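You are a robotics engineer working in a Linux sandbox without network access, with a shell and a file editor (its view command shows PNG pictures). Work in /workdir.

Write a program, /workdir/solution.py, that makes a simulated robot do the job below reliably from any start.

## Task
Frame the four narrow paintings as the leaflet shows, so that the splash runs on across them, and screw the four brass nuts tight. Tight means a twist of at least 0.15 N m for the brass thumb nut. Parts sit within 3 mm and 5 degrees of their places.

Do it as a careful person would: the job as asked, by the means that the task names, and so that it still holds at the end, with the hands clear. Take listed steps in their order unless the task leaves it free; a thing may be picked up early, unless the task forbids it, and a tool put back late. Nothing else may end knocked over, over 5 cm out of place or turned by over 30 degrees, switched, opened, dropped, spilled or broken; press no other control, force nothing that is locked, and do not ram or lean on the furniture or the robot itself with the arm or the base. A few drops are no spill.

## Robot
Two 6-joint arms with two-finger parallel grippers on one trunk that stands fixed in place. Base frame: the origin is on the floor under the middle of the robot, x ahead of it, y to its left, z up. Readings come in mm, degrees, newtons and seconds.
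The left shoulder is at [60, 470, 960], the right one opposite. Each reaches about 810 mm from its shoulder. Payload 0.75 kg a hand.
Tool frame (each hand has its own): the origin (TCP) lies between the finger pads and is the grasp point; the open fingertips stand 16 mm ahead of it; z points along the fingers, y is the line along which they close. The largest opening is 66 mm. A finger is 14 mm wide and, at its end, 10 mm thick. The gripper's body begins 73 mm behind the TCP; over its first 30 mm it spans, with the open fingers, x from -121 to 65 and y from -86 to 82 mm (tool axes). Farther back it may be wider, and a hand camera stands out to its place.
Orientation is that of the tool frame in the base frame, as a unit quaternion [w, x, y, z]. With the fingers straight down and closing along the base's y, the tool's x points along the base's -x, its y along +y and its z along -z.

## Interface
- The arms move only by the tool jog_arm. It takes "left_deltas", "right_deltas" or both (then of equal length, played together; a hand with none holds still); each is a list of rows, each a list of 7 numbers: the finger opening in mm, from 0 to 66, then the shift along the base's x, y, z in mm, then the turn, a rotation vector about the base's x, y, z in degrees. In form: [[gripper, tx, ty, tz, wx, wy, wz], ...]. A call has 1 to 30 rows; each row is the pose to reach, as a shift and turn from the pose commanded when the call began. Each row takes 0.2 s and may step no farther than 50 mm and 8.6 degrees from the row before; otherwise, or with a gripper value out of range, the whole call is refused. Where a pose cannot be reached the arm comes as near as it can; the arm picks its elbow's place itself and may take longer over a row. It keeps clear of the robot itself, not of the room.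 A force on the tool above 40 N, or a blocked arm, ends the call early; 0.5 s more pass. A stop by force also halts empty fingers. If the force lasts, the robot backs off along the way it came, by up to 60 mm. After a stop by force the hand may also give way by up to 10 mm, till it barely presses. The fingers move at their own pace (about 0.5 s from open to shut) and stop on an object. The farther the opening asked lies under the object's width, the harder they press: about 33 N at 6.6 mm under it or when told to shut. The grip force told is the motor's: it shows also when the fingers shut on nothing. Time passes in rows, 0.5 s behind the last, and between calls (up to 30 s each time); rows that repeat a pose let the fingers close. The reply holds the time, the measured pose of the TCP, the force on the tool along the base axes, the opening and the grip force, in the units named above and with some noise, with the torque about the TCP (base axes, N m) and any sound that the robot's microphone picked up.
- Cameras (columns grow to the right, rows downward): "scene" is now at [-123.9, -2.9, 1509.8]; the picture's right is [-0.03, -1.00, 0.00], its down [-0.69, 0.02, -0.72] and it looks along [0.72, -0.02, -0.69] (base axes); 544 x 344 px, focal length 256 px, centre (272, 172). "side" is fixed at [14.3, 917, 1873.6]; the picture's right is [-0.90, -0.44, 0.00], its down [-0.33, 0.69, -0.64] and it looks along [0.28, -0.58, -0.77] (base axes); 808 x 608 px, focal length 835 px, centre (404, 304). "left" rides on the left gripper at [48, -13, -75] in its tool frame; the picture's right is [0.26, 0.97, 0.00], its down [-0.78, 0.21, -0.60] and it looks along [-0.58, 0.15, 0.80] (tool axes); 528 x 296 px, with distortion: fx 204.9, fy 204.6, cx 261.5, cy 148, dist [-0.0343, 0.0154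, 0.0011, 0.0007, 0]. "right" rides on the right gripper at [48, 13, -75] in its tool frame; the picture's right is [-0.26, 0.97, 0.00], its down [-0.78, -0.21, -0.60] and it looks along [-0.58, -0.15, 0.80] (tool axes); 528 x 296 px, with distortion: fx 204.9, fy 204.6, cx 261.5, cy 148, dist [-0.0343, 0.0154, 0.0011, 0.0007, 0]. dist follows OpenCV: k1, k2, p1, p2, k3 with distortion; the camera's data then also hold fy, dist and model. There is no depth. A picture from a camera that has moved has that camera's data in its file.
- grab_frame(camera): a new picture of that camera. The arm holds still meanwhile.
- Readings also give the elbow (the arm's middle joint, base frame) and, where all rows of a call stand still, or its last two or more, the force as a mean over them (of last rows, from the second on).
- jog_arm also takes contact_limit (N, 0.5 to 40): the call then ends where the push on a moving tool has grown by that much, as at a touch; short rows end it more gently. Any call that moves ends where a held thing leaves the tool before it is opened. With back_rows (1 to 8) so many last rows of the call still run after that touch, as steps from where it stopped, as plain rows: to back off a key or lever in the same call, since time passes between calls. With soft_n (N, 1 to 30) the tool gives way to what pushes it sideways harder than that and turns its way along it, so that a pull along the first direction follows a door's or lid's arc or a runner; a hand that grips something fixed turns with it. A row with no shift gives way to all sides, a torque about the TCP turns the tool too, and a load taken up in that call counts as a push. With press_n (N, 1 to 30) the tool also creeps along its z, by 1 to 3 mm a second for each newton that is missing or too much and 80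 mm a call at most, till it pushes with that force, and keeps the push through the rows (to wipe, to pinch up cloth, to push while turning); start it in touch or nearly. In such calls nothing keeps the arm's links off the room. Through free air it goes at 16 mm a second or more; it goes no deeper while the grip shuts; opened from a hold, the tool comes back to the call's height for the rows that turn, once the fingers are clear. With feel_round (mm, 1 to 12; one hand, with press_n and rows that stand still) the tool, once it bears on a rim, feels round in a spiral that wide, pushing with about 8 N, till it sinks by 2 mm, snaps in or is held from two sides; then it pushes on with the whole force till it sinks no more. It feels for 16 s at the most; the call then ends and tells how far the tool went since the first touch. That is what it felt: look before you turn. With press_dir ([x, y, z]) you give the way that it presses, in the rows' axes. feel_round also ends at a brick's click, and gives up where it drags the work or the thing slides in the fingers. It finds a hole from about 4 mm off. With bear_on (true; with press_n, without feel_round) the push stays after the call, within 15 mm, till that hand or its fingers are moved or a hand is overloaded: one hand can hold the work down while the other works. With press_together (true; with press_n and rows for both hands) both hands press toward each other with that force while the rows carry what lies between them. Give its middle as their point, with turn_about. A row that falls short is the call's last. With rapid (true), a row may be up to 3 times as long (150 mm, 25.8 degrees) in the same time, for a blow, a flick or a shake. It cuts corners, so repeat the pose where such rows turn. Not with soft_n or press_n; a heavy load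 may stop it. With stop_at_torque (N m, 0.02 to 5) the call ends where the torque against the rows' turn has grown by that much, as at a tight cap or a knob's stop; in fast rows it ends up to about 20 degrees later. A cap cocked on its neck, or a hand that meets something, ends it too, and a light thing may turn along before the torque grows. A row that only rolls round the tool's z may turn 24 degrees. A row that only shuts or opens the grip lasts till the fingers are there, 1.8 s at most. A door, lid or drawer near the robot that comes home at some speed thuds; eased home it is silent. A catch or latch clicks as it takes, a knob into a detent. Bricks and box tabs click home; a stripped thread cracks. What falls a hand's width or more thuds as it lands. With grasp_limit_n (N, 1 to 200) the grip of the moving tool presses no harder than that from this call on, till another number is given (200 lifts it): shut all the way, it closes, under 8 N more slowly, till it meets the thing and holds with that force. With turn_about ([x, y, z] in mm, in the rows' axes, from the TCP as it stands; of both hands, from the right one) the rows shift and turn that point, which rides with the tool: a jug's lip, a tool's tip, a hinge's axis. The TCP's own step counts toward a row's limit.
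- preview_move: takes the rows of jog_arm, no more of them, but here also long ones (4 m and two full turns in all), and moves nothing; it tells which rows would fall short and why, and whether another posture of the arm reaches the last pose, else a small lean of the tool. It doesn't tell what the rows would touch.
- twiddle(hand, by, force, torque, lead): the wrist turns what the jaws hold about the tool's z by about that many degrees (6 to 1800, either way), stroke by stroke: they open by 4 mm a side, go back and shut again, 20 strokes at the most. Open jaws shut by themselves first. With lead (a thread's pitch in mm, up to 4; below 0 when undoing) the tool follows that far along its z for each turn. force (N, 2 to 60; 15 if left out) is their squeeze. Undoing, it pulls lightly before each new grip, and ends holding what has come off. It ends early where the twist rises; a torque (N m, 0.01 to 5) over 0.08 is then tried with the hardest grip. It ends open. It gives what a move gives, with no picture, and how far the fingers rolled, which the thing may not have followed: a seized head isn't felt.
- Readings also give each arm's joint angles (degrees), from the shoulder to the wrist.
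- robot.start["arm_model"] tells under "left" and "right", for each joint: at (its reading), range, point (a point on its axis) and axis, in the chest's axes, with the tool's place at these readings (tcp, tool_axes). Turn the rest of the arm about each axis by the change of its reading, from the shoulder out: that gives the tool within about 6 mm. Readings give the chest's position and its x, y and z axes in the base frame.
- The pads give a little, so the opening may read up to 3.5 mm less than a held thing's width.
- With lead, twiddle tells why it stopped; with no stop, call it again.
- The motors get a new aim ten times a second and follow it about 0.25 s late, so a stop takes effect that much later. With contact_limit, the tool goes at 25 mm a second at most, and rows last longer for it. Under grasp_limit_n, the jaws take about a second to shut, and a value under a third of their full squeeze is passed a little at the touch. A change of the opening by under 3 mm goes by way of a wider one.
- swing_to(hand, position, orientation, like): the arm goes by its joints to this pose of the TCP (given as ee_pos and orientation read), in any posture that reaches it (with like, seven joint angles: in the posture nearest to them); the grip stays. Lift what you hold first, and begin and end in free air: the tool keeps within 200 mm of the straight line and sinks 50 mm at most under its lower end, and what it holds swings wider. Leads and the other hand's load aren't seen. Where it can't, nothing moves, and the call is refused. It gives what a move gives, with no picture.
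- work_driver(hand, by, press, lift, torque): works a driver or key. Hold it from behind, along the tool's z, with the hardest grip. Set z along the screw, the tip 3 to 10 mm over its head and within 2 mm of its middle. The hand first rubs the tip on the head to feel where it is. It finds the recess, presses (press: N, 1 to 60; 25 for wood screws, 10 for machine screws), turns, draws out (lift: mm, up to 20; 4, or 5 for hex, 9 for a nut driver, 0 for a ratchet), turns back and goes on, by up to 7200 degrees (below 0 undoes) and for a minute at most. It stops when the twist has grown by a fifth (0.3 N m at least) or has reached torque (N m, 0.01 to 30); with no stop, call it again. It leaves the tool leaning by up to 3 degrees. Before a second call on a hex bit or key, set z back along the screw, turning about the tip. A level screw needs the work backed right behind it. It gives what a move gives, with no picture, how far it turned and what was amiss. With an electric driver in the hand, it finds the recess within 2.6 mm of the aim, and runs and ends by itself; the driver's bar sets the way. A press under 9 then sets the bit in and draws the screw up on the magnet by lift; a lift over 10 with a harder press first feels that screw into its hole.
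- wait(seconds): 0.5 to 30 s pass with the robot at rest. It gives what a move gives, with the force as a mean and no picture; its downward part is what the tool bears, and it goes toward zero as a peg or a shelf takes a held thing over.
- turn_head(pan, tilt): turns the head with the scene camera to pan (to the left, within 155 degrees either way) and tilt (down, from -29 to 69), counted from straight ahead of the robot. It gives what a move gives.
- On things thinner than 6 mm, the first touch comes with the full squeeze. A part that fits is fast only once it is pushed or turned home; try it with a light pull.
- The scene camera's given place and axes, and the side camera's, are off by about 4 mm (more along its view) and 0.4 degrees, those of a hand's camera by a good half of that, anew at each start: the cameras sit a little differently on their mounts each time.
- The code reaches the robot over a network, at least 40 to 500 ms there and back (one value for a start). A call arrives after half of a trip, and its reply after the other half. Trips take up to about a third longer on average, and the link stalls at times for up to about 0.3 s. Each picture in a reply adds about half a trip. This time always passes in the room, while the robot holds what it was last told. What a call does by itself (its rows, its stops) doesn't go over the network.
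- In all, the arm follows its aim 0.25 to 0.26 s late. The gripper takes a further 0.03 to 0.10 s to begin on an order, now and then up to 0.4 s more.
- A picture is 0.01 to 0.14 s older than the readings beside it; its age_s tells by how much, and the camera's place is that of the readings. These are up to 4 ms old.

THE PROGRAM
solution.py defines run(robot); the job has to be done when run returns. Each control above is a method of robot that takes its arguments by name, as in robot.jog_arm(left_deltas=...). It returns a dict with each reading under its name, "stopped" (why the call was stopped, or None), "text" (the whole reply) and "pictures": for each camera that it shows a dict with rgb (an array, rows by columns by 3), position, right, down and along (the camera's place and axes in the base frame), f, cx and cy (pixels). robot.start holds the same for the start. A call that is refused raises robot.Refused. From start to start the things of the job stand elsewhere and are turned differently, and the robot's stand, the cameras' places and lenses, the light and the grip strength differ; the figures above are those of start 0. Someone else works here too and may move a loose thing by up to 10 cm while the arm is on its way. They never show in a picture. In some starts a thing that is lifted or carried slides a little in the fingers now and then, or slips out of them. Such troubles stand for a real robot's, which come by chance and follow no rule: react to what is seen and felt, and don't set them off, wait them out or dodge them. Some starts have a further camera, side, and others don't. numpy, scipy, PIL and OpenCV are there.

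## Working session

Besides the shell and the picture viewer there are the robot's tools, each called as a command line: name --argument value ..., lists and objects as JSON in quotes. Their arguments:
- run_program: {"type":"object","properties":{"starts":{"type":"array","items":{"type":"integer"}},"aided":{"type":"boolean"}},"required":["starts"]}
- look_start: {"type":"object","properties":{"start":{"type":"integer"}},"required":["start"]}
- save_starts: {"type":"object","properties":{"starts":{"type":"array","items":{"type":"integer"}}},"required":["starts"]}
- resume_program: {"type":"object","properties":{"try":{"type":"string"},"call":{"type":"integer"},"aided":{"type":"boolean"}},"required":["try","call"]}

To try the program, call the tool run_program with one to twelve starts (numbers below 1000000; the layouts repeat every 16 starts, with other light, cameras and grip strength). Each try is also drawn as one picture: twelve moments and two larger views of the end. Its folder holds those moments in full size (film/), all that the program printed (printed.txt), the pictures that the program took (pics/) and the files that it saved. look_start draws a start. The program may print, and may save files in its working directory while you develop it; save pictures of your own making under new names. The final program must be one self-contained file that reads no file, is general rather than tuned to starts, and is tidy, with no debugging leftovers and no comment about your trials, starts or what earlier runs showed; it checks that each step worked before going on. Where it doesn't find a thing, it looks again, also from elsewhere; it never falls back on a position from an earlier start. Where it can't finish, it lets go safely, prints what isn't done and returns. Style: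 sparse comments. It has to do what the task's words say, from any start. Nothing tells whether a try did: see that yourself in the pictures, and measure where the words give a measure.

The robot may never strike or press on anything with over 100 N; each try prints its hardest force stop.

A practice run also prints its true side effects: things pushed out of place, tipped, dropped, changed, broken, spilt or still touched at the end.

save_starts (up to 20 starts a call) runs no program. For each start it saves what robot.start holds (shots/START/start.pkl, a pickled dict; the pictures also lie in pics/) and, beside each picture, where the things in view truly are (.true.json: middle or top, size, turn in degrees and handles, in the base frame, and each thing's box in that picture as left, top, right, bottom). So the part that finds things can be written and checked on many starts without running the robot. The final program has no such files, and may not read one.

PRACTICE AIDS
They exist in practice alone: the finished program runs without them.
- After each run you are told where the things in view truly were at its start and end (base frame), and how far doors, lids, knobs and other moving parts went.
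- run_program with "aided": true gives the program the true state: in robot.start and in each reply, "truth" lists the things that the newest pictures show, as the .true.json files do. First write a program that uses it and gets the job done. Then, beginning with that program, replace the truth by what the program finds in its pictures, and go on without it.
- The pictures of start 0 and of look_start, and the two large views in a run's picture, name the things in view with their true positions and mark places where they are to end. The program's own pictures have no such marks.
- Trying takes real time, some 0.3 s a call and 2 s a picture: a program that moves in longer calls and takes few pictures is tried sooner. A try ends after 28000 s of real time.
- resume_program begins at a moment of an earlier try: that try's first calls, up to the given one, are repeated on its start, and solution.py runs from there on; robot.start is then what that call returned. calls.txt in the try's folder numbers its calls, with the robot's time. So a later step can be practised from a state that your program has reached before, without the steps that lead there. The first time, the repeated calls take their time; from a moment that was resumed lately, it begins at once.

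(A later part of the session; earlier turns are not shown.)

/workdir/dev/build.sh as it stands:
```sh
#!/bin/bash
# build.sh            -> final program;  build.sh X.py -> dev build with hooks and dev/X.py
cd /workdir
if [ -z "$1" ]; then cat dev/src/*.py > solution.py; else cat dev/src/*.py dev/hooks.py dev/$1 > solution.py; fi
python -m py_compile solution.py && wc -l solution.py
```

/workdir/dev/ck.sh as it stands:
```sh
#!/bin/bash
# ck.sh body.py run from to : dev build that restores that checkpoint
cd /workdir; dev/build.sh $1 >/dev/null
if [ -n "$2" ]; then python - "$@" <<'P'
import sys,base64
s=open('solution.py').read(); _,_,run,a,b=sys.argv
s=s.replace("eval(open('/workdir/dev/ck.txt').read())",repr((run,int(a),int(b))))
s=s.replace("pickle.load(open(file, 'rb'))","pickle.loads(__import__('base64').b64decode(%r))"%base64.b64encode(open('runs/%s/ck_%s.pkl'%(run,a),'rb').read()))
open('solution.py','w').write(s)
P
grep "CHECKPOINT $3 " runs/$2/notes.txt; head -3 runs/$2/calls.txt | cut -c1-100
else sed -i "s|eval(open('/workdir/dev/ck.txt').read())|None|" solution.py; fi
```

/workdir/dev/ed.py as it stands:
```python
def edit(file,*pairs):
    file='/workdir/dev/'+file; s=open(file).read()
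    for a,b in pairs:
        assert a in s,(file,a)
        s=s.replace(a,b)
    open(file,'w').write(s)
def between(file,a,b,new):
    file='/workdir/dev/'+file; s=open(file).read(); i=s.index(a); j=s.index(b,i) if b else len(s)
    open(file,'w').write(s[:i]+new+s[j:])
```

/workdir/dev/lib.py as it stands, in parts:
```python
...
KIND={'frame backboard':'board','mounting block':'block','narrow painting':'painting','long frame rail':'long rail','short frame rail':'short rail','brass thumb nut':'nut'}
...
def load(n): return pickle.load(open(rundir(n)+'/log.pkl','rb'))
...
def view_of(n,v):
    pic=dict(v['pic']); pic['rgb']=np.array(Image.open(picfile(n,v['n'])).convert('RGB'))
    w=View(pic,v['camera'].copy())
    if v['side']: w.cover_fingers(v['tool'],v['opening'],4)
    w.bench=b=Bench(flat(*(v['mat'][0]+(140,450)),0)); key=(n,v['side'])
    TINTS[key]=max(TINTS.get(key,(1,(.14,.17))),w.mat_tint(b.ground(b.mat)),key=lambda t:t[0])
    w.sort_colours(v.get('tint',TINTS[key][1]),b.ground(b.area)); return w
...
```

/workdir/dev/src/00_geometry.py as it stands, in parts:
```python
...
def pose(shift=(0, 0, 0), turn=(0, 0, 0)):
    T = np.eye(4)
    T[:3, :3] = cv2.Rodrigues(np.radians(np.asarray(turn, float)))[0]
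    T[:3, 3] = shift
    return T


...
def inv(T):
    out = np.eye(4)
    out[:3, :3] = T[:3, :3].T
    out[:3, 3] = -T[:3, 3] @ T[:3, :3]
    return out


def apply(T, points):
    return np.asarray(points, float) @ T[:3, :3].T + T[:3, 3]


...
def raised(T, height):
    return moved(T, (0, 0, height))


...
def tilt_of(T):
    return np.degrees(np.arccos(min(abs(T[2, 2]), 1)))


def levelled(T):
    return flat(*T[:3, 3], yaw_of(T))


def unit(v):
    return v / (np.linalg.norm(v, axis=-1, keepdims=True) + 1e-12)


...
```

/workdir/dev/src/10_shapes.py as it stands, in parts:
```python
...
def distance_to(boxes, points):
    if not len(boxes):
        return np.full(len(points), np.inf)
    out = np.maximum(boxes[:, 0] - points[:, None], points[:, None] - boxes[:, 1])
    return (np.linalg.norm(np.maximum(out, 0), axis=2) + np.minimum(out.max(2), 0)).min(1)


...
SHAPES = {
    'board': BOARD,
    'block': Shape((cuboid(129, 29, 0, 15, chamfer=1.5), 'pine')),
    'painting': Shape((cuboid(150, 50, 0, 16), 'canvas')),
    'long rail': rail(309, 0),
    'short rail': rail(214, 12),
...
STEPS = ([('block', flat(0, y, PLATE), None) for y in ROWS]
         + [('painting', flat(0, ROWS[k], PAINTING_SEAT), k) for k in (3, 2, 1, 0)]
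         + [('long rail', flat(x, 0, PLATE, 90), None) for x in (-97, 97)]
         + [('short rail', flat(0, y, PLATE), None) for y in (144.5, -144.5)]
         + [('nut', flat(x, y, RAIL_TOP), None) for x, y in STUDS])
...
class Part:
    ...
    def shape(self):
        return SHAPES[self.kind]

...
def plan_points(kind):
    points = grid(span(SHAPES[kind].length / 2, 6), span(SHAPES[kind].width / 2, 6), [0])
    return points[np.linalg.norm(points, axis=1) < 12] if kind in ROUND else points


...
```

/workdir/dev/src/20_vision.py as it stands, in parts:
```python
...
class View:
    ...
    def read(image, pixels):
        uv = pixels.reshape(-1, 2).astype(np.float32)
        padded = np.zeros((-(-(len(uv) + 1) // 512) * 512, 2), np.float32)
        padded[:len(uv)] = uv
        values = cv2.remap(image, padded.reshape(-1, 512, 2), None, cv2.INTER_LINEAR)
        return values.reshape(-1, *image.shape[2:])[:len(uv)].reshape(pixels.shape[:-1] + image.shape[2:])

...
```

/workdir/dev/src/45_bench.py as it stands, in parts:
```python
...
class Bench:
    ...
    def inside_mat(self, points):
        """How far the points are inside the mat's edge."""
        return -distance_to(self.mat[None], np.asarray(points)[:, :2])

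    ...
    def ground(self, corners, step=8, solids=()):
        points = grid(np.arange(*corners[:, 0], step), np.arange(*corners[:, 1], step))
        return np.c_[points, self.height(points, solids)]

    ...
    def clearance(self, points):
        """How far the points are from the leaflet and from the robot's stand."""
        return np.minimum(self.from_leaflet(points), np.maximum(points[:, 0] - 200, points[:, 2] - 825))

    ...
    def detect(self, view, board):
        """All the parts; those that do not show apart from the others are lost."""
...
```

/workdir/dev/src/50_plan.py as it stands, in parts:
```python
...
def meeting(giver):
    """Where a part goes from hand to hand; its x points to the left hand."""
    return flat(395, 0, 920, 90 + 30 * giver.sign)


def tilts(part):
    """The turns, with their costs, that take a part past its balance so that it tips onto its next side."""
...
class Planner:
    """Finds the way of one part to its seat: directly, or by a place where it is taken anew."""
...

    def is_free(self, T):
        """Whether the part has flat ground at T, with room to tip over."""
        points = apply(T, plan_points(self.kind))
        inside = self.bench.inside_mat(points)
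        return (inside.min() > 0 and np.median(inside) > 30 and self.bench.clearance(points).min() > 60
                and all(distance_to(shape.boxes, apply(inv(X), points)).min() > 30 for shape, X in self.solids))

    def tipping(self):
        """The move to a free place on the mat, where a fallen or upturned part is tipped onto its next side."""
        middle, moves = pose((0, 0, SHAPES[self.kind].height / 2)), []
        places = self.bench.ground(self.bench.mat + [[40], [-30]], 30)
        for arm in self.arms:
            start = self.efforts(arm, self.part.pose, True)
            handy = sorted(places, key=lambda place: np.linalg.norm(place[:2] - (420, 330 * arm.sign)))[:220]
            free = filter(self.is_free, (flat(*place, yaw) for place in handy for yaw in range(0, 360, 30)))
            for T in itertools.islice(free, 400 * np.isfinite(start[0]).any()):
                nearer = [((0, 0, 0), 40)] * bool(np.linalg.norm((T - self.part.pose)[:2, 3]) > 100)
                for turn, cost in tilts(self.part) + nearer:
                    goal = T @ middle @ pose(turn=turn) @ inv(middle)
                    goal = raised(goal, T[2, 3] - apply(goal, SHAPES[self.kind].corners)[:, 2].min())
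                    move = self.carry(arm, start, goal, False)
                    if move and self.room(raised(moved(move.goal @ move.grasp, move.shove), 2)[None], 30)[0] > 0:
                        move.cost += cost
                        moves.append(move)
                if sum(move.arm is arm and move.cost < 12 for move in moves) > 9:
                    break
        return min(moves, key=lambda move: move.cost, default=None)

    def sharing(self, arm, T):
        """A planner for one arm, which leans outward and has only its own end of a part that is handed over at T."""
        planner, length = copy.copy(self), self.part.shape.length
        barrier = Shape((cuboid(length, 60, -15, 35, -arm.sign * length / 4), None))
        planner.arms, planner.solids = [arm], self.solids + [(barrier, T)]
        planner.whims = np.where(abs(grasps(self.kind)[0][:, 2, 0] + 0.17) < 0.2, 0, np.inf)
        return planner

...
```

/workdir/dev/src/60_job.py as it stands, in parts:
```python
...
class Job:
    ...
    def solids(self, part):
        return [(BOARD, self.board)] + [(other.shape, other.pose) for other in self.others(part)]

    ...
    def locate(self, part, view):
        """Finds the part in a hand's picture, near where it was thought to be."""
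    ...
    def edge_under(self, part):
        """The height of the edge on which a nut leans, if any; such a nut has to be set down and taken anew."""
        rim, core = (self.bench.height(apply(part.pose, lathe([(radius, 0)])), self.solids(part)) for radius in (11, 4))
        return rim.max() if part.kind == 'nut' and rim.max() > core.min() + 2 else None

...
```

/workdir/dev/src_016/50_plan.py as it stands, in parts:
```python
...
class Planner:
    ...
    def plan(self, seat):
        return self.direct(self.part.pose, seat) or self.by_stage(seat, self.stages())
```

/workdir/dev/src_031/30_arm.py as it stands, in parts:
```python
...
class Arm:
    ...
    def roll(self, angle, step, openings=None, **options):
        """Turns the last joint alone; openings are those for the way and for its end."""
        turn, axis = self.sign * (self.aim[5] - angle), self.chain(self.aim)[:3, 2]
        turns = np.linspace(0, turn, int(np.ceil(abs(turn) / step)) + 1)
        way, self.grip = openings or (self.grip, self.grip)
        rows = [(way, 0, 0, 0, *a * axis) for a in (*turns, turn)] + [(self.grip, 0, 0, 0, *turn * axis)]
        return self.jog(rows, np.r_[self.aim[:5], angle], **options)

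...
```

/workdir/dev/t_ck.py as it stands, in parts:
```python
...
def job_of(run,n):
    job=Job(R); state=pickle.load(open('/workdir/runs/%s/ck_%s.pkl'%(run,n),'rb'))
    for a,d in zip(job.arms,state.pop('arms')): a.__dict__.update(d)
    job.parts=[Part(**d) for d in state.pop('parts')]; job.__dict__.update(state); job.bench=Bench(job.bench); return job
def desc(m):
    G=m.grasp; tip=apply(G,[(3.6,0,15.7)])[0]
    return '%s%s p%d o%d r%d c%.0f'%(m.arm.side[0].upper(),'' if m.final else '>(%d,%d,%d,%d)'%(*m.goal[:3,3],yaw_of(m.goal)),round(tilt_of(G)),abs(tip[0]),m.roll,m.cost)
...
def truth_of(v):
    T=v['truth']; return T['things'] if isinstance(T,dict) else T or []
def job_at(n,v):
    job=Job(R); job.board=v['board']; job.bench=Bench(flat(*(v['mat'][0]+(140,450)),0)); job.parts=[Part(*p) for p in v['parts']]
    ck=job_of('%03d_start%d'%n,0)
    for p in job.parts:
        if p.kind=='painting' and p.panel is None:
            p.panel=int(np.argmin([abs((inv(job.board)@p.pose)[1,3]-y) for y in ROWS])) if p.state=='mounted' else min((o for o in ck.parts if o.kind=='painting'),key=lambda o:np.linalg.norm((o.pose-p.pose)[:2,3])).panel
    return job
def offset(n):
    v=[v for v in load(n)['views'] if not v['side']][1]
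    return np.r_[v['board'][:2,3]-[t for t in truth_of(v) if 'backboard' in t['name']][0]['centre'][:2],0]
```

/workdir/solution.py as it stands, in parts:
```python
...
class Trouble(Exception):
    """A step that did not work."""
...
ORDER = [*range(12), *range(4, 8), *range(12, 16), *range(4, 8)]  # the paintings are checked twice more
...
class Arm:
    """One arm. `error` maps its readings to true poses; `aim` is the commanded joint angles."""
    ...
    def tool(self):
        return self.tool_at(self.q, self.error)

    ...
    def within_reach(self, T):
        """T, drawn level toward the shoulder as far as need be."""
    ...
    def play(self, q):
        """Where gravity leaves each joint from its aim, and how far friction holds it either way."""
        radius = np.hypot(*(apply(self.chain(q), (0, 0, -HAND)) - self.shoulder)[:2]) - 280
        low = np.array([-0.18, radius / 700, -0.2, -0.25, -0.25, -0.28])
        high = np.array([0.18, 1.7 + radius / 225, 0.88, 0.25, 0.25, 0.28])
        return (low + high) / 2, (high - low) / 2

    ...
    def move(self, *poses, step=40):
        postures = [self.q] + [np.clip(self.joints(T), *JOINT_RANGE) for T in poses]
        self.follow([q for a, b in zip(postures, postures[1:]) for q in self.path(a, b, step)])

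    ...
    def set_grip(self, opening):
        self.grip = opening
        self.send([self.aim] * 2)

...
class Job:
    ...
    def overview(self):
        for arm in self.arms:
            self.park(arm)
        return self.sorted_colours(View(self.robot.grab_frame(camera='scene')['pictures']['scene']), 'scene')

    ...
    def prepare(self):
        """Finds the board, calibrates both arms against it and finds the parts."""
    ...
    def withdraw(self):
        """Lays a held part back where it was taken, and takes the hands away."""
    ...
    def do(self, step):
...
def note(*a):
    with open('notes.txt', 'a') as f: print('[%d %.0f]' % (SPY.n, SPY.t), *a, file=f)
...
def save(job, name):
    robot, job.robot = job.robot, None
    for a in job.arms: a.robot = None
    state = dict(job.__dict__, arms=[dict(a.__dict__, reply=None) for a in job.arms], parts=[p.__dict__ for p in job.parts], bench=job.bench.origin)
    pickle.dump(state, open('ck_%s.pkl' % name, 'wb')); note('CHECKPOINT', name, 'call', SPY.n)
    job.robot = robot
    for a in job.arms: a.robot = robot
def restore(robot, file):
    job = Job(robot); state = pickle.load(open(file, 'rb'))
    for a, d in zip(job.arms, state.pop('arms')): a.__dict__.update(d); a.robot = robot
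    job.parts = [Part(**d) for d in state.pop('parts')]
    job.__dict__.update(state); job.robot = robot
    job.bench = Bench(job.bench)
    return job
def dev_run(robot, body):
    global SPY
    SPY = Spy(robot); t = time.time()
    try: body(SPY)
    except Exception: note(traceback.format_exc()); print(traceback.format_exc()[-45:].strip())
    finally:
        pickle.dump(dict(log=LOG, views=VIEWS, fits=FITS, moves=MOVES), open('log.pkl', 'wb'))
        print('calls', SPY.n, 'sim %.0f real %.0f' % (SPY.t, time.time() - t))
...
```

```bash
cd /workdir; python - <<'E'
exec(open('dev/ed.py').read())
between('src/50_plan.py','    def is_free(self, T):','        for arm in self.arms:\n            start = self.efforts','''    def is_free(self, T):
        """Whether the part has flat ground at T, with room to tip over."""
        falls = [30 * unit(pose(turn=turn)[:3, 2] * (1, 1, 0)) for turn, _ in tilts(self.part)[:1]]
        points = apply(T, np.vstack([plan_points(self.kind) + shift for shift in (0, *falls)]))
        inside, margin = self.bench.inside_mat(points), 25 if self.part.name == 'nut' else 12
        level = inside.min() > margin - 6 or inside.max() < -margin and points[:, 0].min() > self.bench.mat[0, 0] + 10
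        return (level and self.bench.clearance(points).min() > 50
                and all(distance_to(shape.boxes, apply(inv(X), points)).min() > margin for shape, X in self.solids))

    def tipping(self):
        """The move to a free place, where a fallen or upturned part is tipped onto its next side."""
        middle, moves = pose((0, 0, SHAPES[self.kind].height / 2)), []
        places = self.bench.ground(self.bench.mat + [[30, -90], [-30, 90]], 25)
''')
edit('src/50_plan.py',("(420, 330 * arm.sign)))[:220]","(420, 330 * arm.sign)))[:330]"))
E
cat > dev/t_pass3.py <<'E'
exec(open('dev/t_ck.py').read())
import time
job=job_of('032_start119',1)
for p in job.parts:
    if p.kind!=p.name:
        p.state='staged'; t=time.time(); m=job.plan([p],STEPS[0][1]); print(p.kind,p.pose[:3,3].round(),m and desc(m),m and m.passed,m and tilt_of(m.goal).round(),'%.1f'%(time.time()-t))
def onward(job,m):
    giver=m.arm; part=m.part; taker=job.arms[giver.side=='left']; place=meeting(giver)
    middle = raised(place, part.shape.height / 2); roll = lambda angle: middle @ pose(turn=(-angle, 0, 0)) @ inv(middle)
    anew = Part(part.next_kind, roll(90) @ place @ part.shape.upright @ inv(SHAPES[part.next_kind].upright))
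    return Planner(job.arms, job.bench, job.board, anew, job.solids(part), 0).sharing(taker,place).tipping()
for s in (112,114,117,120,123,126):
  for n,name,form in ((0,'block','fallen '),(0,'block','upturned '),(8,'long rail','fallen '),(10,'short rail','fallen '),(10,'short rail','upturned '),(16,'nut','fallen '),(16,'nut','upturned ')):
    try: job=job_of('031_start%d'%s,n)
    except Exception: continue
    part=[p for p in job.parts if p.kind==name and p.state=='loose'][0]
    part.kind=form+name; part.pose=levelled(part.pose); t=time.time(); m=job.plan([part],STEPS[0][1])
    o=m and m.passed and onward(job,m)
    print(s,part.kind,part.pose[:2,3].round(),m and desc(m),m and tilt_of(m.goal).round(),'=>',o and desc(o),o and tilt_of(o.goal).round(),'%.1f'%(time.time()-t))
E
timeout 400 python dev/t_pass3.py
```

```text
fallen block [ 486. -280.  746.] R>(549,-555,745,150) p0 o0 r0 c5 False 47.0 4.2
fallen short rail [ 394. -481.  746.] R>(395,0,920,59) p10 o68 r0 c3 True 0.0 0.1
112 fallen block [ 448. -503.] R>(347,-436,745,180) p0 o0 r0 c5 47.0 => False False 1.7
112 upturned block [ 448. -503.] R>(395,0,920,59) p0 o50 r0 c2 0.0 => L>(347,517,745,0) p10 o50 r0 c8 47.0 3.3
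112 fallen long rail [556.  42.] L>(395,0,920,119) p10 o114 r0 c5 0.0 => R>(472,-272,746,0) p10 o114 r0 c1 0.0 1.3
112 fallen short rail [ 429. -375.] R>(395,0,920,59) p10 o68 r0 c2 0.0 => L>(422,327,746,-30) p10 o68 r0 c1 0.0 0.6
112 upturned short rail [ 429. -375.] R>(397,-438,747,180) p0 o10 r0 c5 47.0 => False False 4.5
112 fallen nut [320. 420.] L>(422,318,753,-90) p28 o0 r0 c6 70.0 => False False 0.5
112 upturned nut [320. 420.] L>(422,320,755,-90) p28 o0 r0 c7 70.0 => False False 1.2
114 fallen block [ 348. -527.] R>(414,-509,745,-149) p0 o0 r0 c5 47.0 => False False 2.6
114 upturned block [ 348. -527.] R>(395,0,920,59) p0 o50 r0 c2 0.0 => L>(369,371,751,0) p20 o50 r0 c8 47.0 4.4
114 fallen long rail [555.  -1.] R>(395,0,920,59) p20 o114 r0 c6 0.0 => L>(444,331,746,0) p10 o114 r0 c1 0.0 0.7
114 fallen short rail [ 427. -421.] R>(395,0,920,59) p10 o68 r0 c2 0.0 => L>(419,331,746,-30) p10 o68 r0 c1 0.0 0.6
114 upturned short rail [ 427. -421.] R>(578,-218,753,90) p0 o10 r0 c5 47.0 => False False 5.2
114 fallen nut [364. 508.] L>(419,321,753,-90) p28 o0 r0 c6 70.0 => False False 0.4
114 upturned nut [364. 508.] L>(419,324,755,-90) p28 o0 r0 c7 70.0 => False False 0.8
117 fallen block [ 555. -278.] R>(459,-542,745,-59) p0 o0 r0 c5 47.0 => False False 3.6
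117 upturned block [ 555. -278.] R>(395,0,920,59) p0 o50 r0 c2 0.0 => L>(338,528,745,-30) p20 o50 r0 c9 47.0 3.7
117 fallen long rail [550.   3.] R>(395,0,920,59) p20 o114 r0 c5 0.0 => L>(419,312,746,-30) p10 o114 r0 c1 0.0 0.7
117 fallen short rail [ 425. -411.] R>(395,0,920,59) p10 o68 r0 c2 0.0 => L>(419,337,746,-60) p20 o68 r0 c2 0.0 0.5
117 upturned short rail [ 425. -411.] R>(394,-478,747,180) p0 o10 r0 c5 47.0 => False False 5.2
117 fallen nut [263. 211.] L>(411,292,752,150) p28 o0 r0 c17 58.0 => False False 11.1
117 upturned nut [263. 211.] L>(419,330,755,-90) p28 o0 r-6 c10 70.0 => False False 1.3
120 fallen block [ 370. -370.] R>(534,-431,751,180) p0 o0 r0 c5 47.0 => False False 5.1
120 upturned block [ 370. -370.] R>(395,0,920,59) p10 o50 r0 c3 0.0 => L>(329,424,745,-30) p10 o50 r-5 c10 47.0 4.9
123 fallen block [ 313. -159.] R>(402,-411,745,150) p0 o0 r0 c5 47.0 => False False 4.1
123 upturned block [ 313. -159.] R>(395,0,920,59) p0 o50 r0 c2 0.0 => L>(446,468,751,0) p20 o50 r0 c9 47.0 4.1
123 fallen long rail [556.  94.] L>(395,0,920,119) p10 o114 r0 c4 0.0 => R>(471,-445,740,0) p10 o114 r0 c1 0.0 1.6
123 fallen short rail [ 426. -367.] R>(395,0,920,59) p10 o68 r0 c3 0.0 => L>(396,329,746,-30) p10 o68 r0 c2 0.0 0.4
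123 upturned short rail [ 426. -367.] R>(426,-438,747,150) p0 o10 r0 c5 47.0 => False False 1.0
123 fallen nut [341. 574.] L>(411,329,753,180) p42 o0 r0 c7 70.0 => False False 0.6
123 upturned nut [341. 574.] L>(421,321,755,-90) p28 o0 r0 c7 70.0 => False False 1.5
126 fallen block [ 313. -254.] R>(336,-534,745,-120) p0 o0 r0 c5 47.0 => False False 8.5
126 upturned block [ 313. -254.] R>(395,0,920,59) p0 o50 r0 c2 0.0 => L>(445,374,751,0) p20 o50 r0 c8 47.0 2.9
126 fallen long rail [553.  -0.] L>(395,0,920,119) p20 o114 r0 c5 0.0 => R>(470,-314,746,0) p10 o114 r0 c1 0.0 1.2
126 fallen short rail [ 423. -413.] R>(395,0,920,59) p10 o68 r0 c2 0.0 => L>(420,335,746,0) p10 o68 r0 c1 0.0 0.6
126 upturned short rail [ 423. -413.] R>(395,-480,747,180) p0 o10 r0 c5 47.0 => False False 4.5
126 fallen nut [310. 410.] L>(411,340,753,150) p42 o0 r12 c11 70.0 => False False 0.4
126 upturned nut [310. 410.] L>(424,317,755,59) p28 o0 r0 c7 70.0 => False False 1.0
```

```bash
cd /workdir; cat > dev/t_det.py <<'E'
exec(open('dev/t_ck.py').read())
import time
for d in sorted(glob.glob('runs/031_start*')+glob.glob('runs/027_start*')+glob.glob('runs/032_start*')):
    n=(int(d[5:8]),int(d.split('start')[1]))
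    try:
        vs=[v for v in load(n)['views'] if not v['side']]; v=vs[1]; w=view_of(n,v)
    except Exception as e: print(n,'skip',e); continue
    t=time.time(); parts=w.bench.detect(w,v['board']); off=offset(n); tr=[x for x in truth_of(v) if 'board' not in x['name']]
    bad=[]
    for p in parts:
        if p.state=='lost': bad.append('lost '+p.kind); continue
        ds=[np.linalg.norm((p.pose[:3,3]-off-x['centre'])[:2]) for x in tr if KIND[x['name']]==p.kind]
        if min(ds+[999])>20 and not(p.kind=='nut' and len(ds)<4 and not any('?' in b for b in bad)): bad.append('%s off %d'%(p.kind,min(ds+[999])))
        elif min(ds+[999])>20: bad.append('?')
    print(n,[b for b in bad if b!='?'],'%.1f'%(time.time()-t))
E
timeout 550 python dev/t_det.py
```

```text
(no output)
```

```bash
cd /workdir; timeout 60 python -u dev/t_det.py; nproc; uptime
```

```text
(27, 100) [] 23.8
(27, 102) [] 21.9
2
 02:15:42 up  9:43,  0 users,  load average: 1.46, 1.44, 1.23
```

```bash
cd /workdir; sed -i "s|for d in sorted(.*|for d in ['runs/031_start'+a for a in sys.argv[1:]]:|" dev/t_det.py; (OMP_NUM_THREADS=1 timeout 80 python -u dev/t_det.py 120 114 &  OMP_NUM_THREADS=1 timeout 80 python -u dev/t_det.py 125 123; wait)
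```

```text
(31, 125) [] 24.5
(31, 120) [] 26.7
(31, 123) [] 24.5
(31, 114) [] 22.7
```

```bash
cd /workdir; cat dev/src/20_vision.py dev/src/25_splash.py | cut -c1-200
```

```text
# ---------------------------------------------------------------- seeing

FINGER = [
    np.array([(8.6, 0, 15.7), (-1.4, 0, 15.7), (8.6, 1, 15.7), (-1.4, 1, 15.7), (21.5, 21, -45),
              (21.5, 25.7, -45), (-22.4, 6, -45), (-22.4, 25.7, -45)]),
    np.array([(x, y, z) for x, z in ((22.2, -40), (27, -45.7), (27, -53), (22.2, -59)) for y in (21, 26.5)]
             + [(x, y, z) for x, z in ((-22.4, -45), (-27, -70)) for y in (6, 26)] + [(20, 25, -66)]),
]
FINGERTIP = Shape((np.array([(3.6 + s * x, y, z) for x, thick, z in ((5, 1, 15.7), (13.2, 15, -20))
                             for y in (0.2, thick) for s in (-1, 1)]), 'dark'),
                  (cuboid(30, 40, -30, -20, x=3.6), None))


class View:
    """A picture, the pose of its camera and what is hidden in it."""

    def __init__(self, picture, camera=None):
        self.rgb = picture['rgb'].astype(np.float32)
        self.focal = np.array([picture['f'], picture.get('fy', picture['f'])])
        self.centre = np.array([picture['cx'], picture['cy']])
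        self.lens = picture.get('dist', np.zeros(5))
        if camera is None:
            camera = pose(picture['position'])
            axes = np.transpose([picture['right'], picture['down'], picture['along']])
            camera[:3, :3] = Rotation.from_matrix(axes).as_matrix()
        self.camera = camera
        self.free = np.zeros(self.rgb.shape[:2], np.float32)
        self.free[2:-2, 2:-2] = 1
        self.smooth = cv2.GaussianBlur(self.rgb, (0, 0), 0.6)
        log = np.log(self.smooth + 4)
        self.tone = np.dstack([log[..., 0] - log[..., 1], log[..., 1] - log[..., 2], log[..., 1]])
        self.colours = {}

    @property
    def eye(self):
        return self.camera[:3, 3]

    def project(self, points):
        P = (points - self.eye) @ self.camera[:3, :3]
        depth = np.maximum(P[..., 2], 1e-3)
        x, y = np.clip(P[..., 0] / depth, -9, 9), np.clip(P[..., 1] / depth, -9, 9)
        k1, k2, p1, p2, k3 = self.lens
        r2 = np.minimum(x * x + y * y, 4)
        gain = 1 + r2 * (k1 + r2 * (k2 + r2 * k3))
        return np.stack([x * gain + 2 * p1 * x * y + p2 * (r2 + 2 * x * x),
                         y * gain + 2 * p2 * x * y + p1 * (r2 + 2 * y * y)], -1) * self.focal + self.centre

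    @staticmethod
    def read(image, pixels):
        uv = pixels.reshape(-1, 2).astype(np.float32)
        padded = np.zeros((-(-(len(uv) + 1) // 512) * 512, 2), np.float32)
        padded[:len(uv)] = uv
        values = cv2.remap(image, padded.reshape(-1, 512, 2), None, cv2.INTER_LINEAR)
        return values.reshape(-1, *image.shape[2:])[:len(uv)].reshape(pixels.shape[:-1] + image.shape[2:])

    def sees(self, points):
        return self.read(self.free, self.project(points)) > 0.99

    def cover(self, solids, margin):
        mask = np.zeros(self.free.shape, np.uint8)
        for corners in solids:
            cv2.fillConvexPoly(mask, cv2.convexHull(np.round(self.project(corners)).astype(np.int32)), 1)
        self.free[cv2.dilate(mask, cv2.getStructuringElement(cv2.MORPH_ELLIPSE, (2 * margin + 1,) * 2)) > 0] = 0

    def without(self, solids, margin):
        view = copy.copy(self)
        view.free = self.free.copy()
        view.cover(solids, margin)
        return view

    def cover_fingers(self, tool, opening, margin):
        self.cover([apply(tool, (piece + (0, opening / 2, 0)) * (1, side, 1))
                    for piece in FINGER for side in (-1, 1)], margin)

    def mat_tint(self, ground):
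        """The commonest tint at the ground points that are not dark, and how many have it."""
        tones = self.read(self.tone, self.project(ground[self.sees(ground)]))
        if len(tones) < 50:
            return 0, None
        tints = tones[tones[:, 2] > np.percentile(tones[:, 2], 85) - 0.7, :2]
        alike = np.linalg.norm(tints[::len(tints) // 200 + 1, None] - tints, axis=2) < 0.035
        most = alike[alike.sum(1).argmax()]
        return most.sum(), np.median(tints[most], 0)

    def sort_colours(self, tint, ground):
        """Rates each pixel for each material, against the mat's tint and brightness."""
        tones = self.read(self.tone, self.project(ground[self.sees(ground)])) - (*tint, 0)
        levels = np.r_[tones[np.linalg.norm(tones[:, :2], axis=1) < 0.05, 2],
                       tones[np.linalg.norm(tones[:, :2] + 0.155, axis=1) < 0.05, 2] - 0.2]
        level = np.median(levels[levels > 4.4]) if (levels > 4.4).sum() > 30 else 5
        red, yellow, light = np.moveaxis(self.tone - (*tint, level), 2, 0).astype(np.float32)
        golden = yellow - red
        grey = ramp(red + yellow, -0.1, -0.2) * ramp(golden, 0.09, 0.05)
        dark = ramp(light, -0.35, -0.85) * ramp(red + yellow, 0.15, -0.05)
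        gold = ramp(golden, 0.17, 0.3) * ramp(red, -0.2, -0.12)
        rail = ramp(red, 0.045, 0.095) * ramp(golden, 0.24, 0.15)
        self.colours = {
            'dark': dark,
            'pale': 1 - dark,
            'steel': grey * (1 - dark),
            'light': ramp(light, -0.3, 0.15),
            'brass': np.maximum(gold, cv2.morphologyEx(gold, cv2.MORPH_CLOSE, np.ones((27, 27))) * ramp(light, 0.25, 0.4)),
            'shaded brass': gold * ramp(light, -0.1, -0.3),
            'pine': ramp(golden, 0.04, 0.085) * ramp(golden, 0.3, 0.22) * ramp(red, 0.11, 0.085) * (1 - dark),
            'rail': rail,
            'bore': 1 - rail * ramp(light, -1.1, -0.6),
            'canvas': np.minimum(grey * (0.35 + 0.65 * ramp(light, 0.28, 0.48)) + ramp(golden, 0.06, 0.2)
                                 * ramp(red - 0.3 * golden, 0.02, -0.02) + ramp(light, -0.2, -0.6) * grey, 1),
        }

    def find_edges(self, pixels, normals, colour, radius):
        """Along each normal: where the colour ends, and how sure that is."""
        steps = np.arange(-radius - 2, radius + 2.1, 0.5)
        line = pixels[:, None] + steps[:, None] * normals[:, None]
        rgb, share = self.read(self.smooth, line), self.read(self.colours[colour], line)
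        slope = np.linalg.norm(rgb[:, 5:-3] - rgb[:, 3:-5], axis=2)
        slope *= self.read(self.free, line[:, 4:-4])
        fall = np.clip(share[:, :-8] - share[:, 8:], 0, 1)
        peak = (slope[:, 1:-1] >= slope[:, :-2]) & (slope[:, 1:-1] > slope[:, 2:])
        merit = peak * (np.minimum(slope, 30) ** 0.5 * (0.1 + fall) / (1 + (steps[4:-4] / radius) ** 2))[:, 1:-1]
        row, best = np.arange(len(line)), merit.argmax(1) + 1
        a, b, c = (slope[row, best + k] for k in (-1, 0, 1))
        offset = steps[best + 4] + 0.25 * np.clip((c - a) / (2 * b - a - c + 1e-6), -1, 1)
        return offset, peak[row, best - 1] * ramp(b, 2, 10) * ramp(fall[row, best], -0.15, 0.35)


@dataclass
class Fit:
    pose: np.ndarray
    information: np.ndarray
    match: float  # the share of the outline that the picture has
    ends: float  # the same for the edges that fix it lengthwise or crosswise, whichever is less
    seen: float  # the outline's length in pixels
    kind: str = None

    @property
    def merit(self):
        return (2 * self.match + self.ends) / 3


def fit(view, members, guess, sigma, radii=(4, 2, 2), others=()):
    """Fits a rigid group of (shape, pose in the group) to the edges in the picture.

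    sigma is the doubt about the guess in its own axes; others are (shape, pose) that may hide it.
    """
    T, prior = guess, np.diag(1 / np.square(sigma))
    nudges = [pose(d[:3], d[3:]) for d in 0.01 * np.eye(6)]
    for radius in radii:
        points, normals, goals, weights, lengths = trace(view, members, T, radius, others)
        if len(points) < 4:
            return Fit(guess, np.zeros((6, 6)), 0, 0, 0)
        across = lambda X: (view.project(apply(X, points)) * normals).sum(1)
        for scale in (radius, radius / 2, radius / 3, radius / 3):
            now = across(T)
            slopes = np.transpose([across(T @ nudge) - now for nudge in nudges]) / 0.01
            weighted = slopes.T * weights * lengths / 5 / (1 + ((goals - now) / scale) ** 2) ** 2
            information = weighted @ slopes / 0.7 ** 2
            step = np.linalg.solve(information + prior, weighted @ (goals - now) / 0.7 ** 2 - prior @ gap(guess, T))
            T = T @ pose(step[:3], step[3:])
    hit = ramp(weights, 0.05, 0.3) * ramp(abs(goals - across(T)), 1.5, 0.7)
    telling = lengths[:, None] * slopes[:, :2] ** 2
    ends = ((hit @ telling + 1) / (telling.sum(0) + 1)).min()
    return Fit(T, information, np.average(hit, weights=lengths), ends, lengths.sum())


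def best_fit(fits, match=0.88, ends=0.75, penalty=lambda T: 0):
    """The best of the fits; a very good one ends the search."""
    tried = []
    for found in fits:
        tried.append(found)
        if found.match > match and found.ends > ends:
            break
    return max(tried, key=lambda found: found.merit - penalty(found.pose))


def trace(view, members, T, radius, others):
    """The group's visible outline points, and where the picture has an edge near each."""
    placed = [(shape, T @ place) for shape, place in members]
    eyes = [apply(inv(X), view.eye) for _, X in placed + list(others)]
    rows = [np.zeros((0, 8))]
    for n, (shape, X) in enumerate(placed):
        pieces = list(shape.outline(eyes[n]))
        edges = np.vstack([e[~shape.hides(e[:, :3], eyes[n], but=k)] for k, e in pieces])
        colours = np.concatenate([np.repeat(shape.colours[k], (~shape.hides(e[:, :3], eyes[n], but=k)).sum())
                                  for k, e in pieces])
        points = apply(X, edges[:, :3])
        keep = view.sees(points)
        for m, (other, Y) in enumerate(placed + list(others)):
            if m != n:
                keep[keep] = ~other.hides(apply(inv(Y), points[keep]), eyes[m])
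        for colour in set(colours[keep]):
            e, P = edges[keep & (colours == colour)], points[keep & (colours == colour)]
            pixels = view.project(P)
            along = (view.project(P + 0.1 * e[:, 3:6] @ X[:3, :3].T) - pixels) / 0.1
            outward = e[:, 6:9] + e[:, 9:12]
            if colour in FACES:
                outward[:, 2] = 0
            normals = unit(along[:, ::-1] * (1, -1))
            normals *= np.sign(((view.project(P + 0.1 * outward @ X[:3, :3].T) - pixels) * normals).sum(1))[:, None]
            offsets, weights = view.find_edges(pixels, normals, colour, radius)
            lengths = np.minimum(np.linalg.norm(along, axis=1) * e[:, 12], 6)
            rows.append(np.c_[apply(inv(T), P), normals, (pixels * normals).sum(1) + offsets, weights, lengths])
    rows = np.vstack(rows)
    return rows[:, :3], rows[:, 3:5], rows[:, 5], rows[:, 6], rows[:, 7]


def find_stud(view, seat):
    """The nut's seat, moved to where the picture shows the stud; None if it does not show."""
    places = grid(span(8, 0.5), span(8, 0.5), [4.5])
    for _ in range(2):
        points = apply(seat, places[np.linalg.norm(places[:, :2], axis=1) < 8])
        steel = view.read(view.colours['steel'], view.project(points)) * view.sees(points)
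        if not 15 < steel.sum() / 4 < 90:
            return None
        seat = moved(seat, np.average(points, 0, steel) - points.mean(0))
    return seat


@functools.cache
def rim(kind, inset):
    """Points round a part's ground plan, with their outward normals and the part's span in z."""
    shape = SHAPES[kind]
    if kind == 'nut':
        normals = lathe([(1, 0)], sides=12)[:, :2]
        points = normals * shape.width / 2
    else:
        half = np.array([shape.length, shape.width]) / 2
        sides = [(x, s * half[1], 0, s) for x in np.linspace(6 - half[0], half[0] - 6, 11) for s in (-1, 1)]
        across = np.linspace(6 - half[1], half[1] - 6, 9 if kind == 'board' else 3)
        table = np.array(sides + [(s * half[0], y, s, 0) for y in across for s in (-1, 1)])
        points, normals = table[:, :2], table[:, 2:]
    boxes = shape.boxes[:1] if kind == 'board' else shape.boxes
    under = [boxes[np.argmin([distance_to(b[None, :, :2], p[None])[0] for b in boxes])] for p in points]
    return points - inset * normals, normals, np.array(under)[:, :, 2]


def rate(view, kind, places, margin):
    """How well each place (x, y, z, yaw) has the kind's colour inside and not around it, up to 1."""
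    places = np.asarray(places, np.float32)
    colour = view.colours[SHAPES[kind].colours[0]]
    cos, sin = np.cos(np.radians(places[:, 3:])), np.sin(np.radians(places[:, 3:]))
    spin = lambda v: np.stack([cos * v[:, 0] - sin * v[:, 1], sin * v[:, 0] + cos * v[:, 1]], -1)
    inner, normals, heights = rim(kind, min(margin, SHAPES[kind].width / 3))
    inner, outer = (places[:, None, :2] + spin(p) for p in (inner, rim(kind, -margin)[0]))
    near = (spin(normals) * (view.eye[:2] - outer)).sum(-1) > 0
    inside = view.project(np.dstack([inner, places[:, 2:3] + heights[:, 1]]))
    outside = view.project(np.dstack([outer, places[:, 2:3] + np.where(near, heights[:, 0], heights[:, 1])]))
    weights = np.where(abs(normals[:, 0]) > 0.99, 2.5, 1) if kind != 'nut' else np.ones(len(normals))
    seen_in, seen_out = view.read(view.free, inside) * weights, view.read(view.free, outside) * weights
    filled = (view.read(colour, inside) * seen_in).sum(1) / (seen_in.sum(1) + 1)
    spilt = (view.read(colour, outside) * seen_out).sum(1) / (seen_out.sum(1) + 1)
    return (filled - spilt) * ramp(np.minimum(seen_in.sum(1), seen_out.sum(1)) / weights.sum(), 0.1, 0.35)


def climb(rating, place, steps):
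    """Improves a place step by step; steps are (mm, degrees)."""
    for shift, turn in steps:
        trials = place + grid(span(2 * shift, shift), span(2 * shift, shift), [0], span(turn, turn or 1))
        score = rating(trials)
        place = trials[score >= score.max() - 0.01].mean(0)
    return place, score.max()


def comes_along(points, before, after):
    """Whether what lay at the points has moved with the camera between two pictures, rather than stayed."""
    points = points[before.sees(points) & (before.read(before.free, after.project(points)) > 0.99)]
    seen = before.read(before.smooth, before.project(points))
    along, stayed = (np.square(after.read(after.smooth, view.project(points)) - seen).sum() for view in (before, after))
    note('along %.1f stayed %.1f' % tuple(np.sqrt(np.array([along, stayed]) / max(len(points), 1))), len(points))
    return along < stayed


def hollowness(view, face):
    """How much the middle of a nut's end differs from the ring round it; only the underside has a hole."""
    rings = [apply(face, lathe([(radius, 0)], sides=12)) for radius in (1, 2.5, 6.5)]
    rgb = np.log(view.read(view.smooth, view.project(np.array(rings))) + 10)
    return np.linalg.norm(rgb[:2] - np.median(rgb[2], 0), axis=2).mean()


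# The leaflet's picture from above, one block for each painting: white, black (#), gold (O), mixed.
SPLASH = """
    .... .... ..o. ooOO
    .... .... ..Oo OoOx
    .... .... .ooO x:OO
    .... ...o xxoO ooOO
    .... ...: xxxO o.oo
    .::. oo.: #xx: o...
    :##x ##:: .xx. o...
    .### ##xx ooO. ....
    :o## ##:x x... ....
    #:## ##:: :... ....
    x:## ##:. .... ....
    :xo: ##:. .... ....
"""
PAINTS = {'.': (1, 1, 1), ':': (0.62, 0.62, 0.63), '#': (0.25, 0.25, 0.27),
          'o': (0.95, 0.87, 0.66), 'O': (0.9, 0.74, 0.33), 'x': (0.6, 0.52, 0.3)}
PANELS = np.array([[PAINTS[c] for c in row] for row in SPLASH.split()]).reshape(12, 4, 4, 3).swapaxes(0, 1)


def panel_misfit(view, T):
    """How unlike each panel the painting at T looks: as it lies, and turned round."""
    points = apply(T, grid(np.linspace(72, -72, 36), np.linspace(22, -22, 12), [16]))
    rgb, seen = view.read(view.smooth, view.project(points)), view.sees(points)
    white = np.median(rgb[rgb[:, 2] >= np.percentile(rgb[:, 2], 75)], 0)
    cells = (rgb / (white + 1)).reshape(12, 3, 4, 3, 3).mean((1, 3))
    seen = seen.reshape(12, 3, 4, 3).all((1, 3))
    return np.transpose([(np.square(PANELS[:, ::way, ::way] - cells).sum(3) * seen).sum((1, 2)) for way in (1, -1)])


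def splash_rating(view, panel, distance):
    """A function that tells how well the picture at each place (x, y, z, yaw) follows the panel, up to 1."""
    blurred = cv2.GaussianBlur(view.rgb, (0, 0), 3.5 * view.focal[0] / distance)
    x, y = grid(np.linspace(68.75, -68.75, 12), np.linspace(18.75, -18.75, 4)).T

    def rating(places):
        cos, sin = np.cos(np.radians(places[:, 3:])), np.sin(np.radians(places[:, 3:]))
        pixels = view.project(places[:, None, :3] + np.dstack([cos * x - sin * y, sin * x + cos * y, 0 * cos * x + 16]))
        seen = view.read(view.free, pixels)[..., None] + 1e-6
        a, b = (seen * (v - (seen * v).sum(1, keepdims=True) / seen.sum(1, keepdims=True))
                for v in (view.read(blurred, pixels) / 255, PANELS[panel].reshape(-1, 3)))
        return (a * b).sum((1, 2)) / np.sqrt(((a * a).sum((1, 2)) + 0.3) * np.square(PANELS[panel] - PANELS[panel].mean((0, 1))).sum())

    return rating


@functools.cache
def light_outline(panel):
    """A painting's shape with only those edges that stand out against the dark backboard."""
    shape = Shape((cuboid(150, 50, 0, 16), 'light'))
    x, y = shape.edges[0][:, :2].T
    rows = [np.clip((75 + reach - x) // 12.5, 0, 11).astype(int) for reach in (-5, 5)]
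    column = np.clip((25 - y) // 12.5, 0, 3).astype(int)
    shape.edges[0] = shape.edges[0][np.all([PANELS[panel][row, column, 0] > 0.8 for row in rows], 0)]
    return shape
```

```bash
cd /workdir; grep -n "TROUBLE" runs/031_start114/notes.txt | head -5; grep "seen nut\|=> .* nut\|plan nut\|grip" runs/031_start114/notes.txt | tail -n +14 | head -24 | cut -c1-130
```

```text
884:[350 651] TROUBLE the right arm stopped in row 8 (right hand): the held thing left the tool; the commanded pose is now the measured one
1392:[534 1132] TROUBLE a nut was not gripped well
1734:[559 1213] TROUBLE a nut was not gripped well
2033:[585 1286] TROUBLE a nut was not gripped well
2256:[606 1336] TROUBLE no nut can be reached
[320 604] grip 19.2 [-0.1 -0.5  1.2]
[349 649] grip 19.1 [-0.7 -0.2 -1.4]
[363 670] grip 19.0 [-0.5  0.2 -1.4]
[393 713] plan nut left p0 o3 r0 c2 at [364. 508. 740.]
[395 717] seen nut [368. 509. 748.] y-0 t0 m0.99 e0.98
[395 717]   => True nut y0 true [366 507 748] y110 t0
[395 717] plan nut left p0 o3 r0 c2 at [368. 509. 740.]
[397 720] seen nut [368. 509. 748.] y-0 t0 m0.96 e0.95
[397 720]   => True nut y0 true [366 507 748] y110 t0
[400 725] grip 19.6 [-0.4 -0.8  0.2]
[456 871] plan nut left>(360,30,771,-59) p0 o3 r0 c13 at [561. 256. 746.]
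[459 886] seen nut [563. 254. 754.] y-0 t0 m0.97 e0.96
[459 886]   => True nut y0 true [561 253 754] y95 t0
[459 886] plan nut left>(360,30,771,-59) p0 o3 r0 c13 at [563. 254. 746.]
[461 898] seen nut [564. 254. 754.] y-0 t0 m0.93 e0.92
[461 898]   => True nut y0 true [561 253 754] y95 t0
[463 902] grip 19.8 [-1.7  1.  -2. ]
[469 941] plan nut right p10 o0 r0 c3 at [360.  31. 771.]
[472 951] seen nut [360.  31. 779.] y0 t0 m0.77 e0.77
[472 951]   => True nut y0 true [358  29 779] y65 t0
[472 951] plan nut right p10 o0 r0 c3 at [360.  31. 771.]
[474 958] seen nut [360.  31. 779.] y0 t0 m0.89 e0.85
[474 958]   => True nut y0 true [358  29 779] y65 t0
[476 963] grip 20.0 [1.2 0.5 1.6]
```

```bash
cd /workdir; sed -n 1,1392p runs/031_start114/notes.txt | grep -v "  fit" | tail -12 | cut -c1-130; cat > dev/t_edge.py <<'E'
exec(open('dev/t_ck.py').read())
n=(31,114); L=load(n); vs=[v for v in L['views'] if 526<=v['n']<=534]
for v in vs:
    job=job_at(n,v); w=view_of(n,v); ck=job_of('031_start114',0); job.arms=ck.arms
    nut=min((p for p in job.parts if p.name=='nut' and p.state!='mounted'),key=lambda p:np.linalg.norm((p.pose-v['tool'])[:2,3]))
    print(v['n'],nut.kind,nut.pose[:3,3].round(1),job.locate(nut,w),nut.kind,nut.pose[:3,3].round(1),job.edge_under(nut),[(t['centre'],t['tilt']) for t in truth_of(v) if 'nut' in t['name']])
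    m=job.plan([nut],STEPS[14][1]); print(m and desc(m))
E
timeout 100 python -u dev/t_edge.py
```

```text
[525 1096] plan nut left>(358,31,771,-60) p0 o3 r0 c12 at [461. 451. 740.]
[529 1114] first nut m0.80 e0.76 h0.07
[529 1114] seen nut [465. 453. 746.] y0 t14 m0.80 e0.76
[529 1114] face 0.99 [0.07]
[529 1114]   => True nut y0 true [379 454 751] y-14 t21
[529 1114] plan nut left>(358,31,771,-60) p0 o3 r0 c12 at [465. 453. 738.]
[531 1126] first nut m0.95 e0.95 h0.05
[531 1126] seen nut [467. 453. 746.] y1 t15 m0.95 e0.95
[531 1126] face 0.98 [0.05]
[531 1126]   => True nut y1 true [379 454 751] y-14 t21
[534 1132] grip 19.9 [ 0.3  0.5 -6.1]
[534 1132] TROUBLE a nut was not gripped well
529 nut [460.9 451.1 740. ] True nut [464.8 454.8 743.5] 746.0 [([501.0, 142.0, 784.0], 0), ([501.0, -147.0, 784.0], 0), ([379.0, 454.0, 751.0], 21)]
L>(419,331,746,-30) p0 o3 r0 c0
531 nut [465.4 452.6 737.7] True nut [465.7 455.2 743.5] 746.0 [([501.0, 142.0, 784.0], 0), ([501.0, -147.0, 784.0], 0), ([379.0, 454.0, 751.0], 21)]
L>(419,331,746,-29) p0 o3 r0 c0
```

```bash
cd /workdir; cat > dev/p_t.py <<'E'
# the whole job but for the screwing, with many drops
CK = eval(open('/workdir/dev/ck.txt').read())
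DROP_P = 0.3
ARMED = [False]
old_jog, old_hover = Arm.jog, Job.hover
def jog(arm, rows, aim, **k):
    if ARMED[0] and arm is ARMED[0] and len(rows) > 4:
        ARMED[0] = False
        n = RNG.integers(1, len(rows) - 1); wide = min(66, arm.opening + 9)
        old_jog(arm, rows[:n] + [(wide, *r[1:]) for r in rows[n:n + 1] * 2], aim, **k)
        arm.aim = arm.q - arm.play(arm.q)[0]; note('DROP at', arm.tool[:3, 3].round())
        arm.move(arm.within_reach(raised(arm.tool, 15))); arm.set_grip(0)
        raise Trouble('forced drop')
    return old_jog(arm, rows, aim, **k)
def hover(job, move, *a):
    ARMED[0] = RNG.random() < DROP_P * (job.setbacks == 0) and job.move.origin and move.arm
    try: return old_hover(job, move, *a)
    finally: ARMED[0] = False
Arm.jog, Job.hover = jog, hover
Job.screw = lambda job, nut, seat: None
def body(robot):
    global RNG
    if CK: job = restore(robot, '/workdir/runs/%s/ck_%d.pkl' % CK[:2])
    else: job = Job(robot); job.prepare(); save(job, 0)
    RNG = np.random.default_rng(int(job.board[0, 3] * 1000)); skip = set()
    for n, k in list(enumerate(ORDER[:20]))[CK[1] if CK else 0:CK[2] if CK else 99]:
        if k in skip: continue
        try: job.do(STEPS[k])
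        except Trouble as t:
            note('FAILED', k, t); print('FAILED', k, t); skip |= {k, 7 - k}
            job.parts = [p for p in job.parts if p.state != 'lost']
            if 8 <= k < 12: break
        save(job, n + 1)
    job.withdraw(); job.overview()
def run(robot): dev_run(robot, body)
E
dev/ck.sh p_t.py; python -m py_compile solution.py; cp -r dev/src dev/src_033
```

```text
(no output)
```

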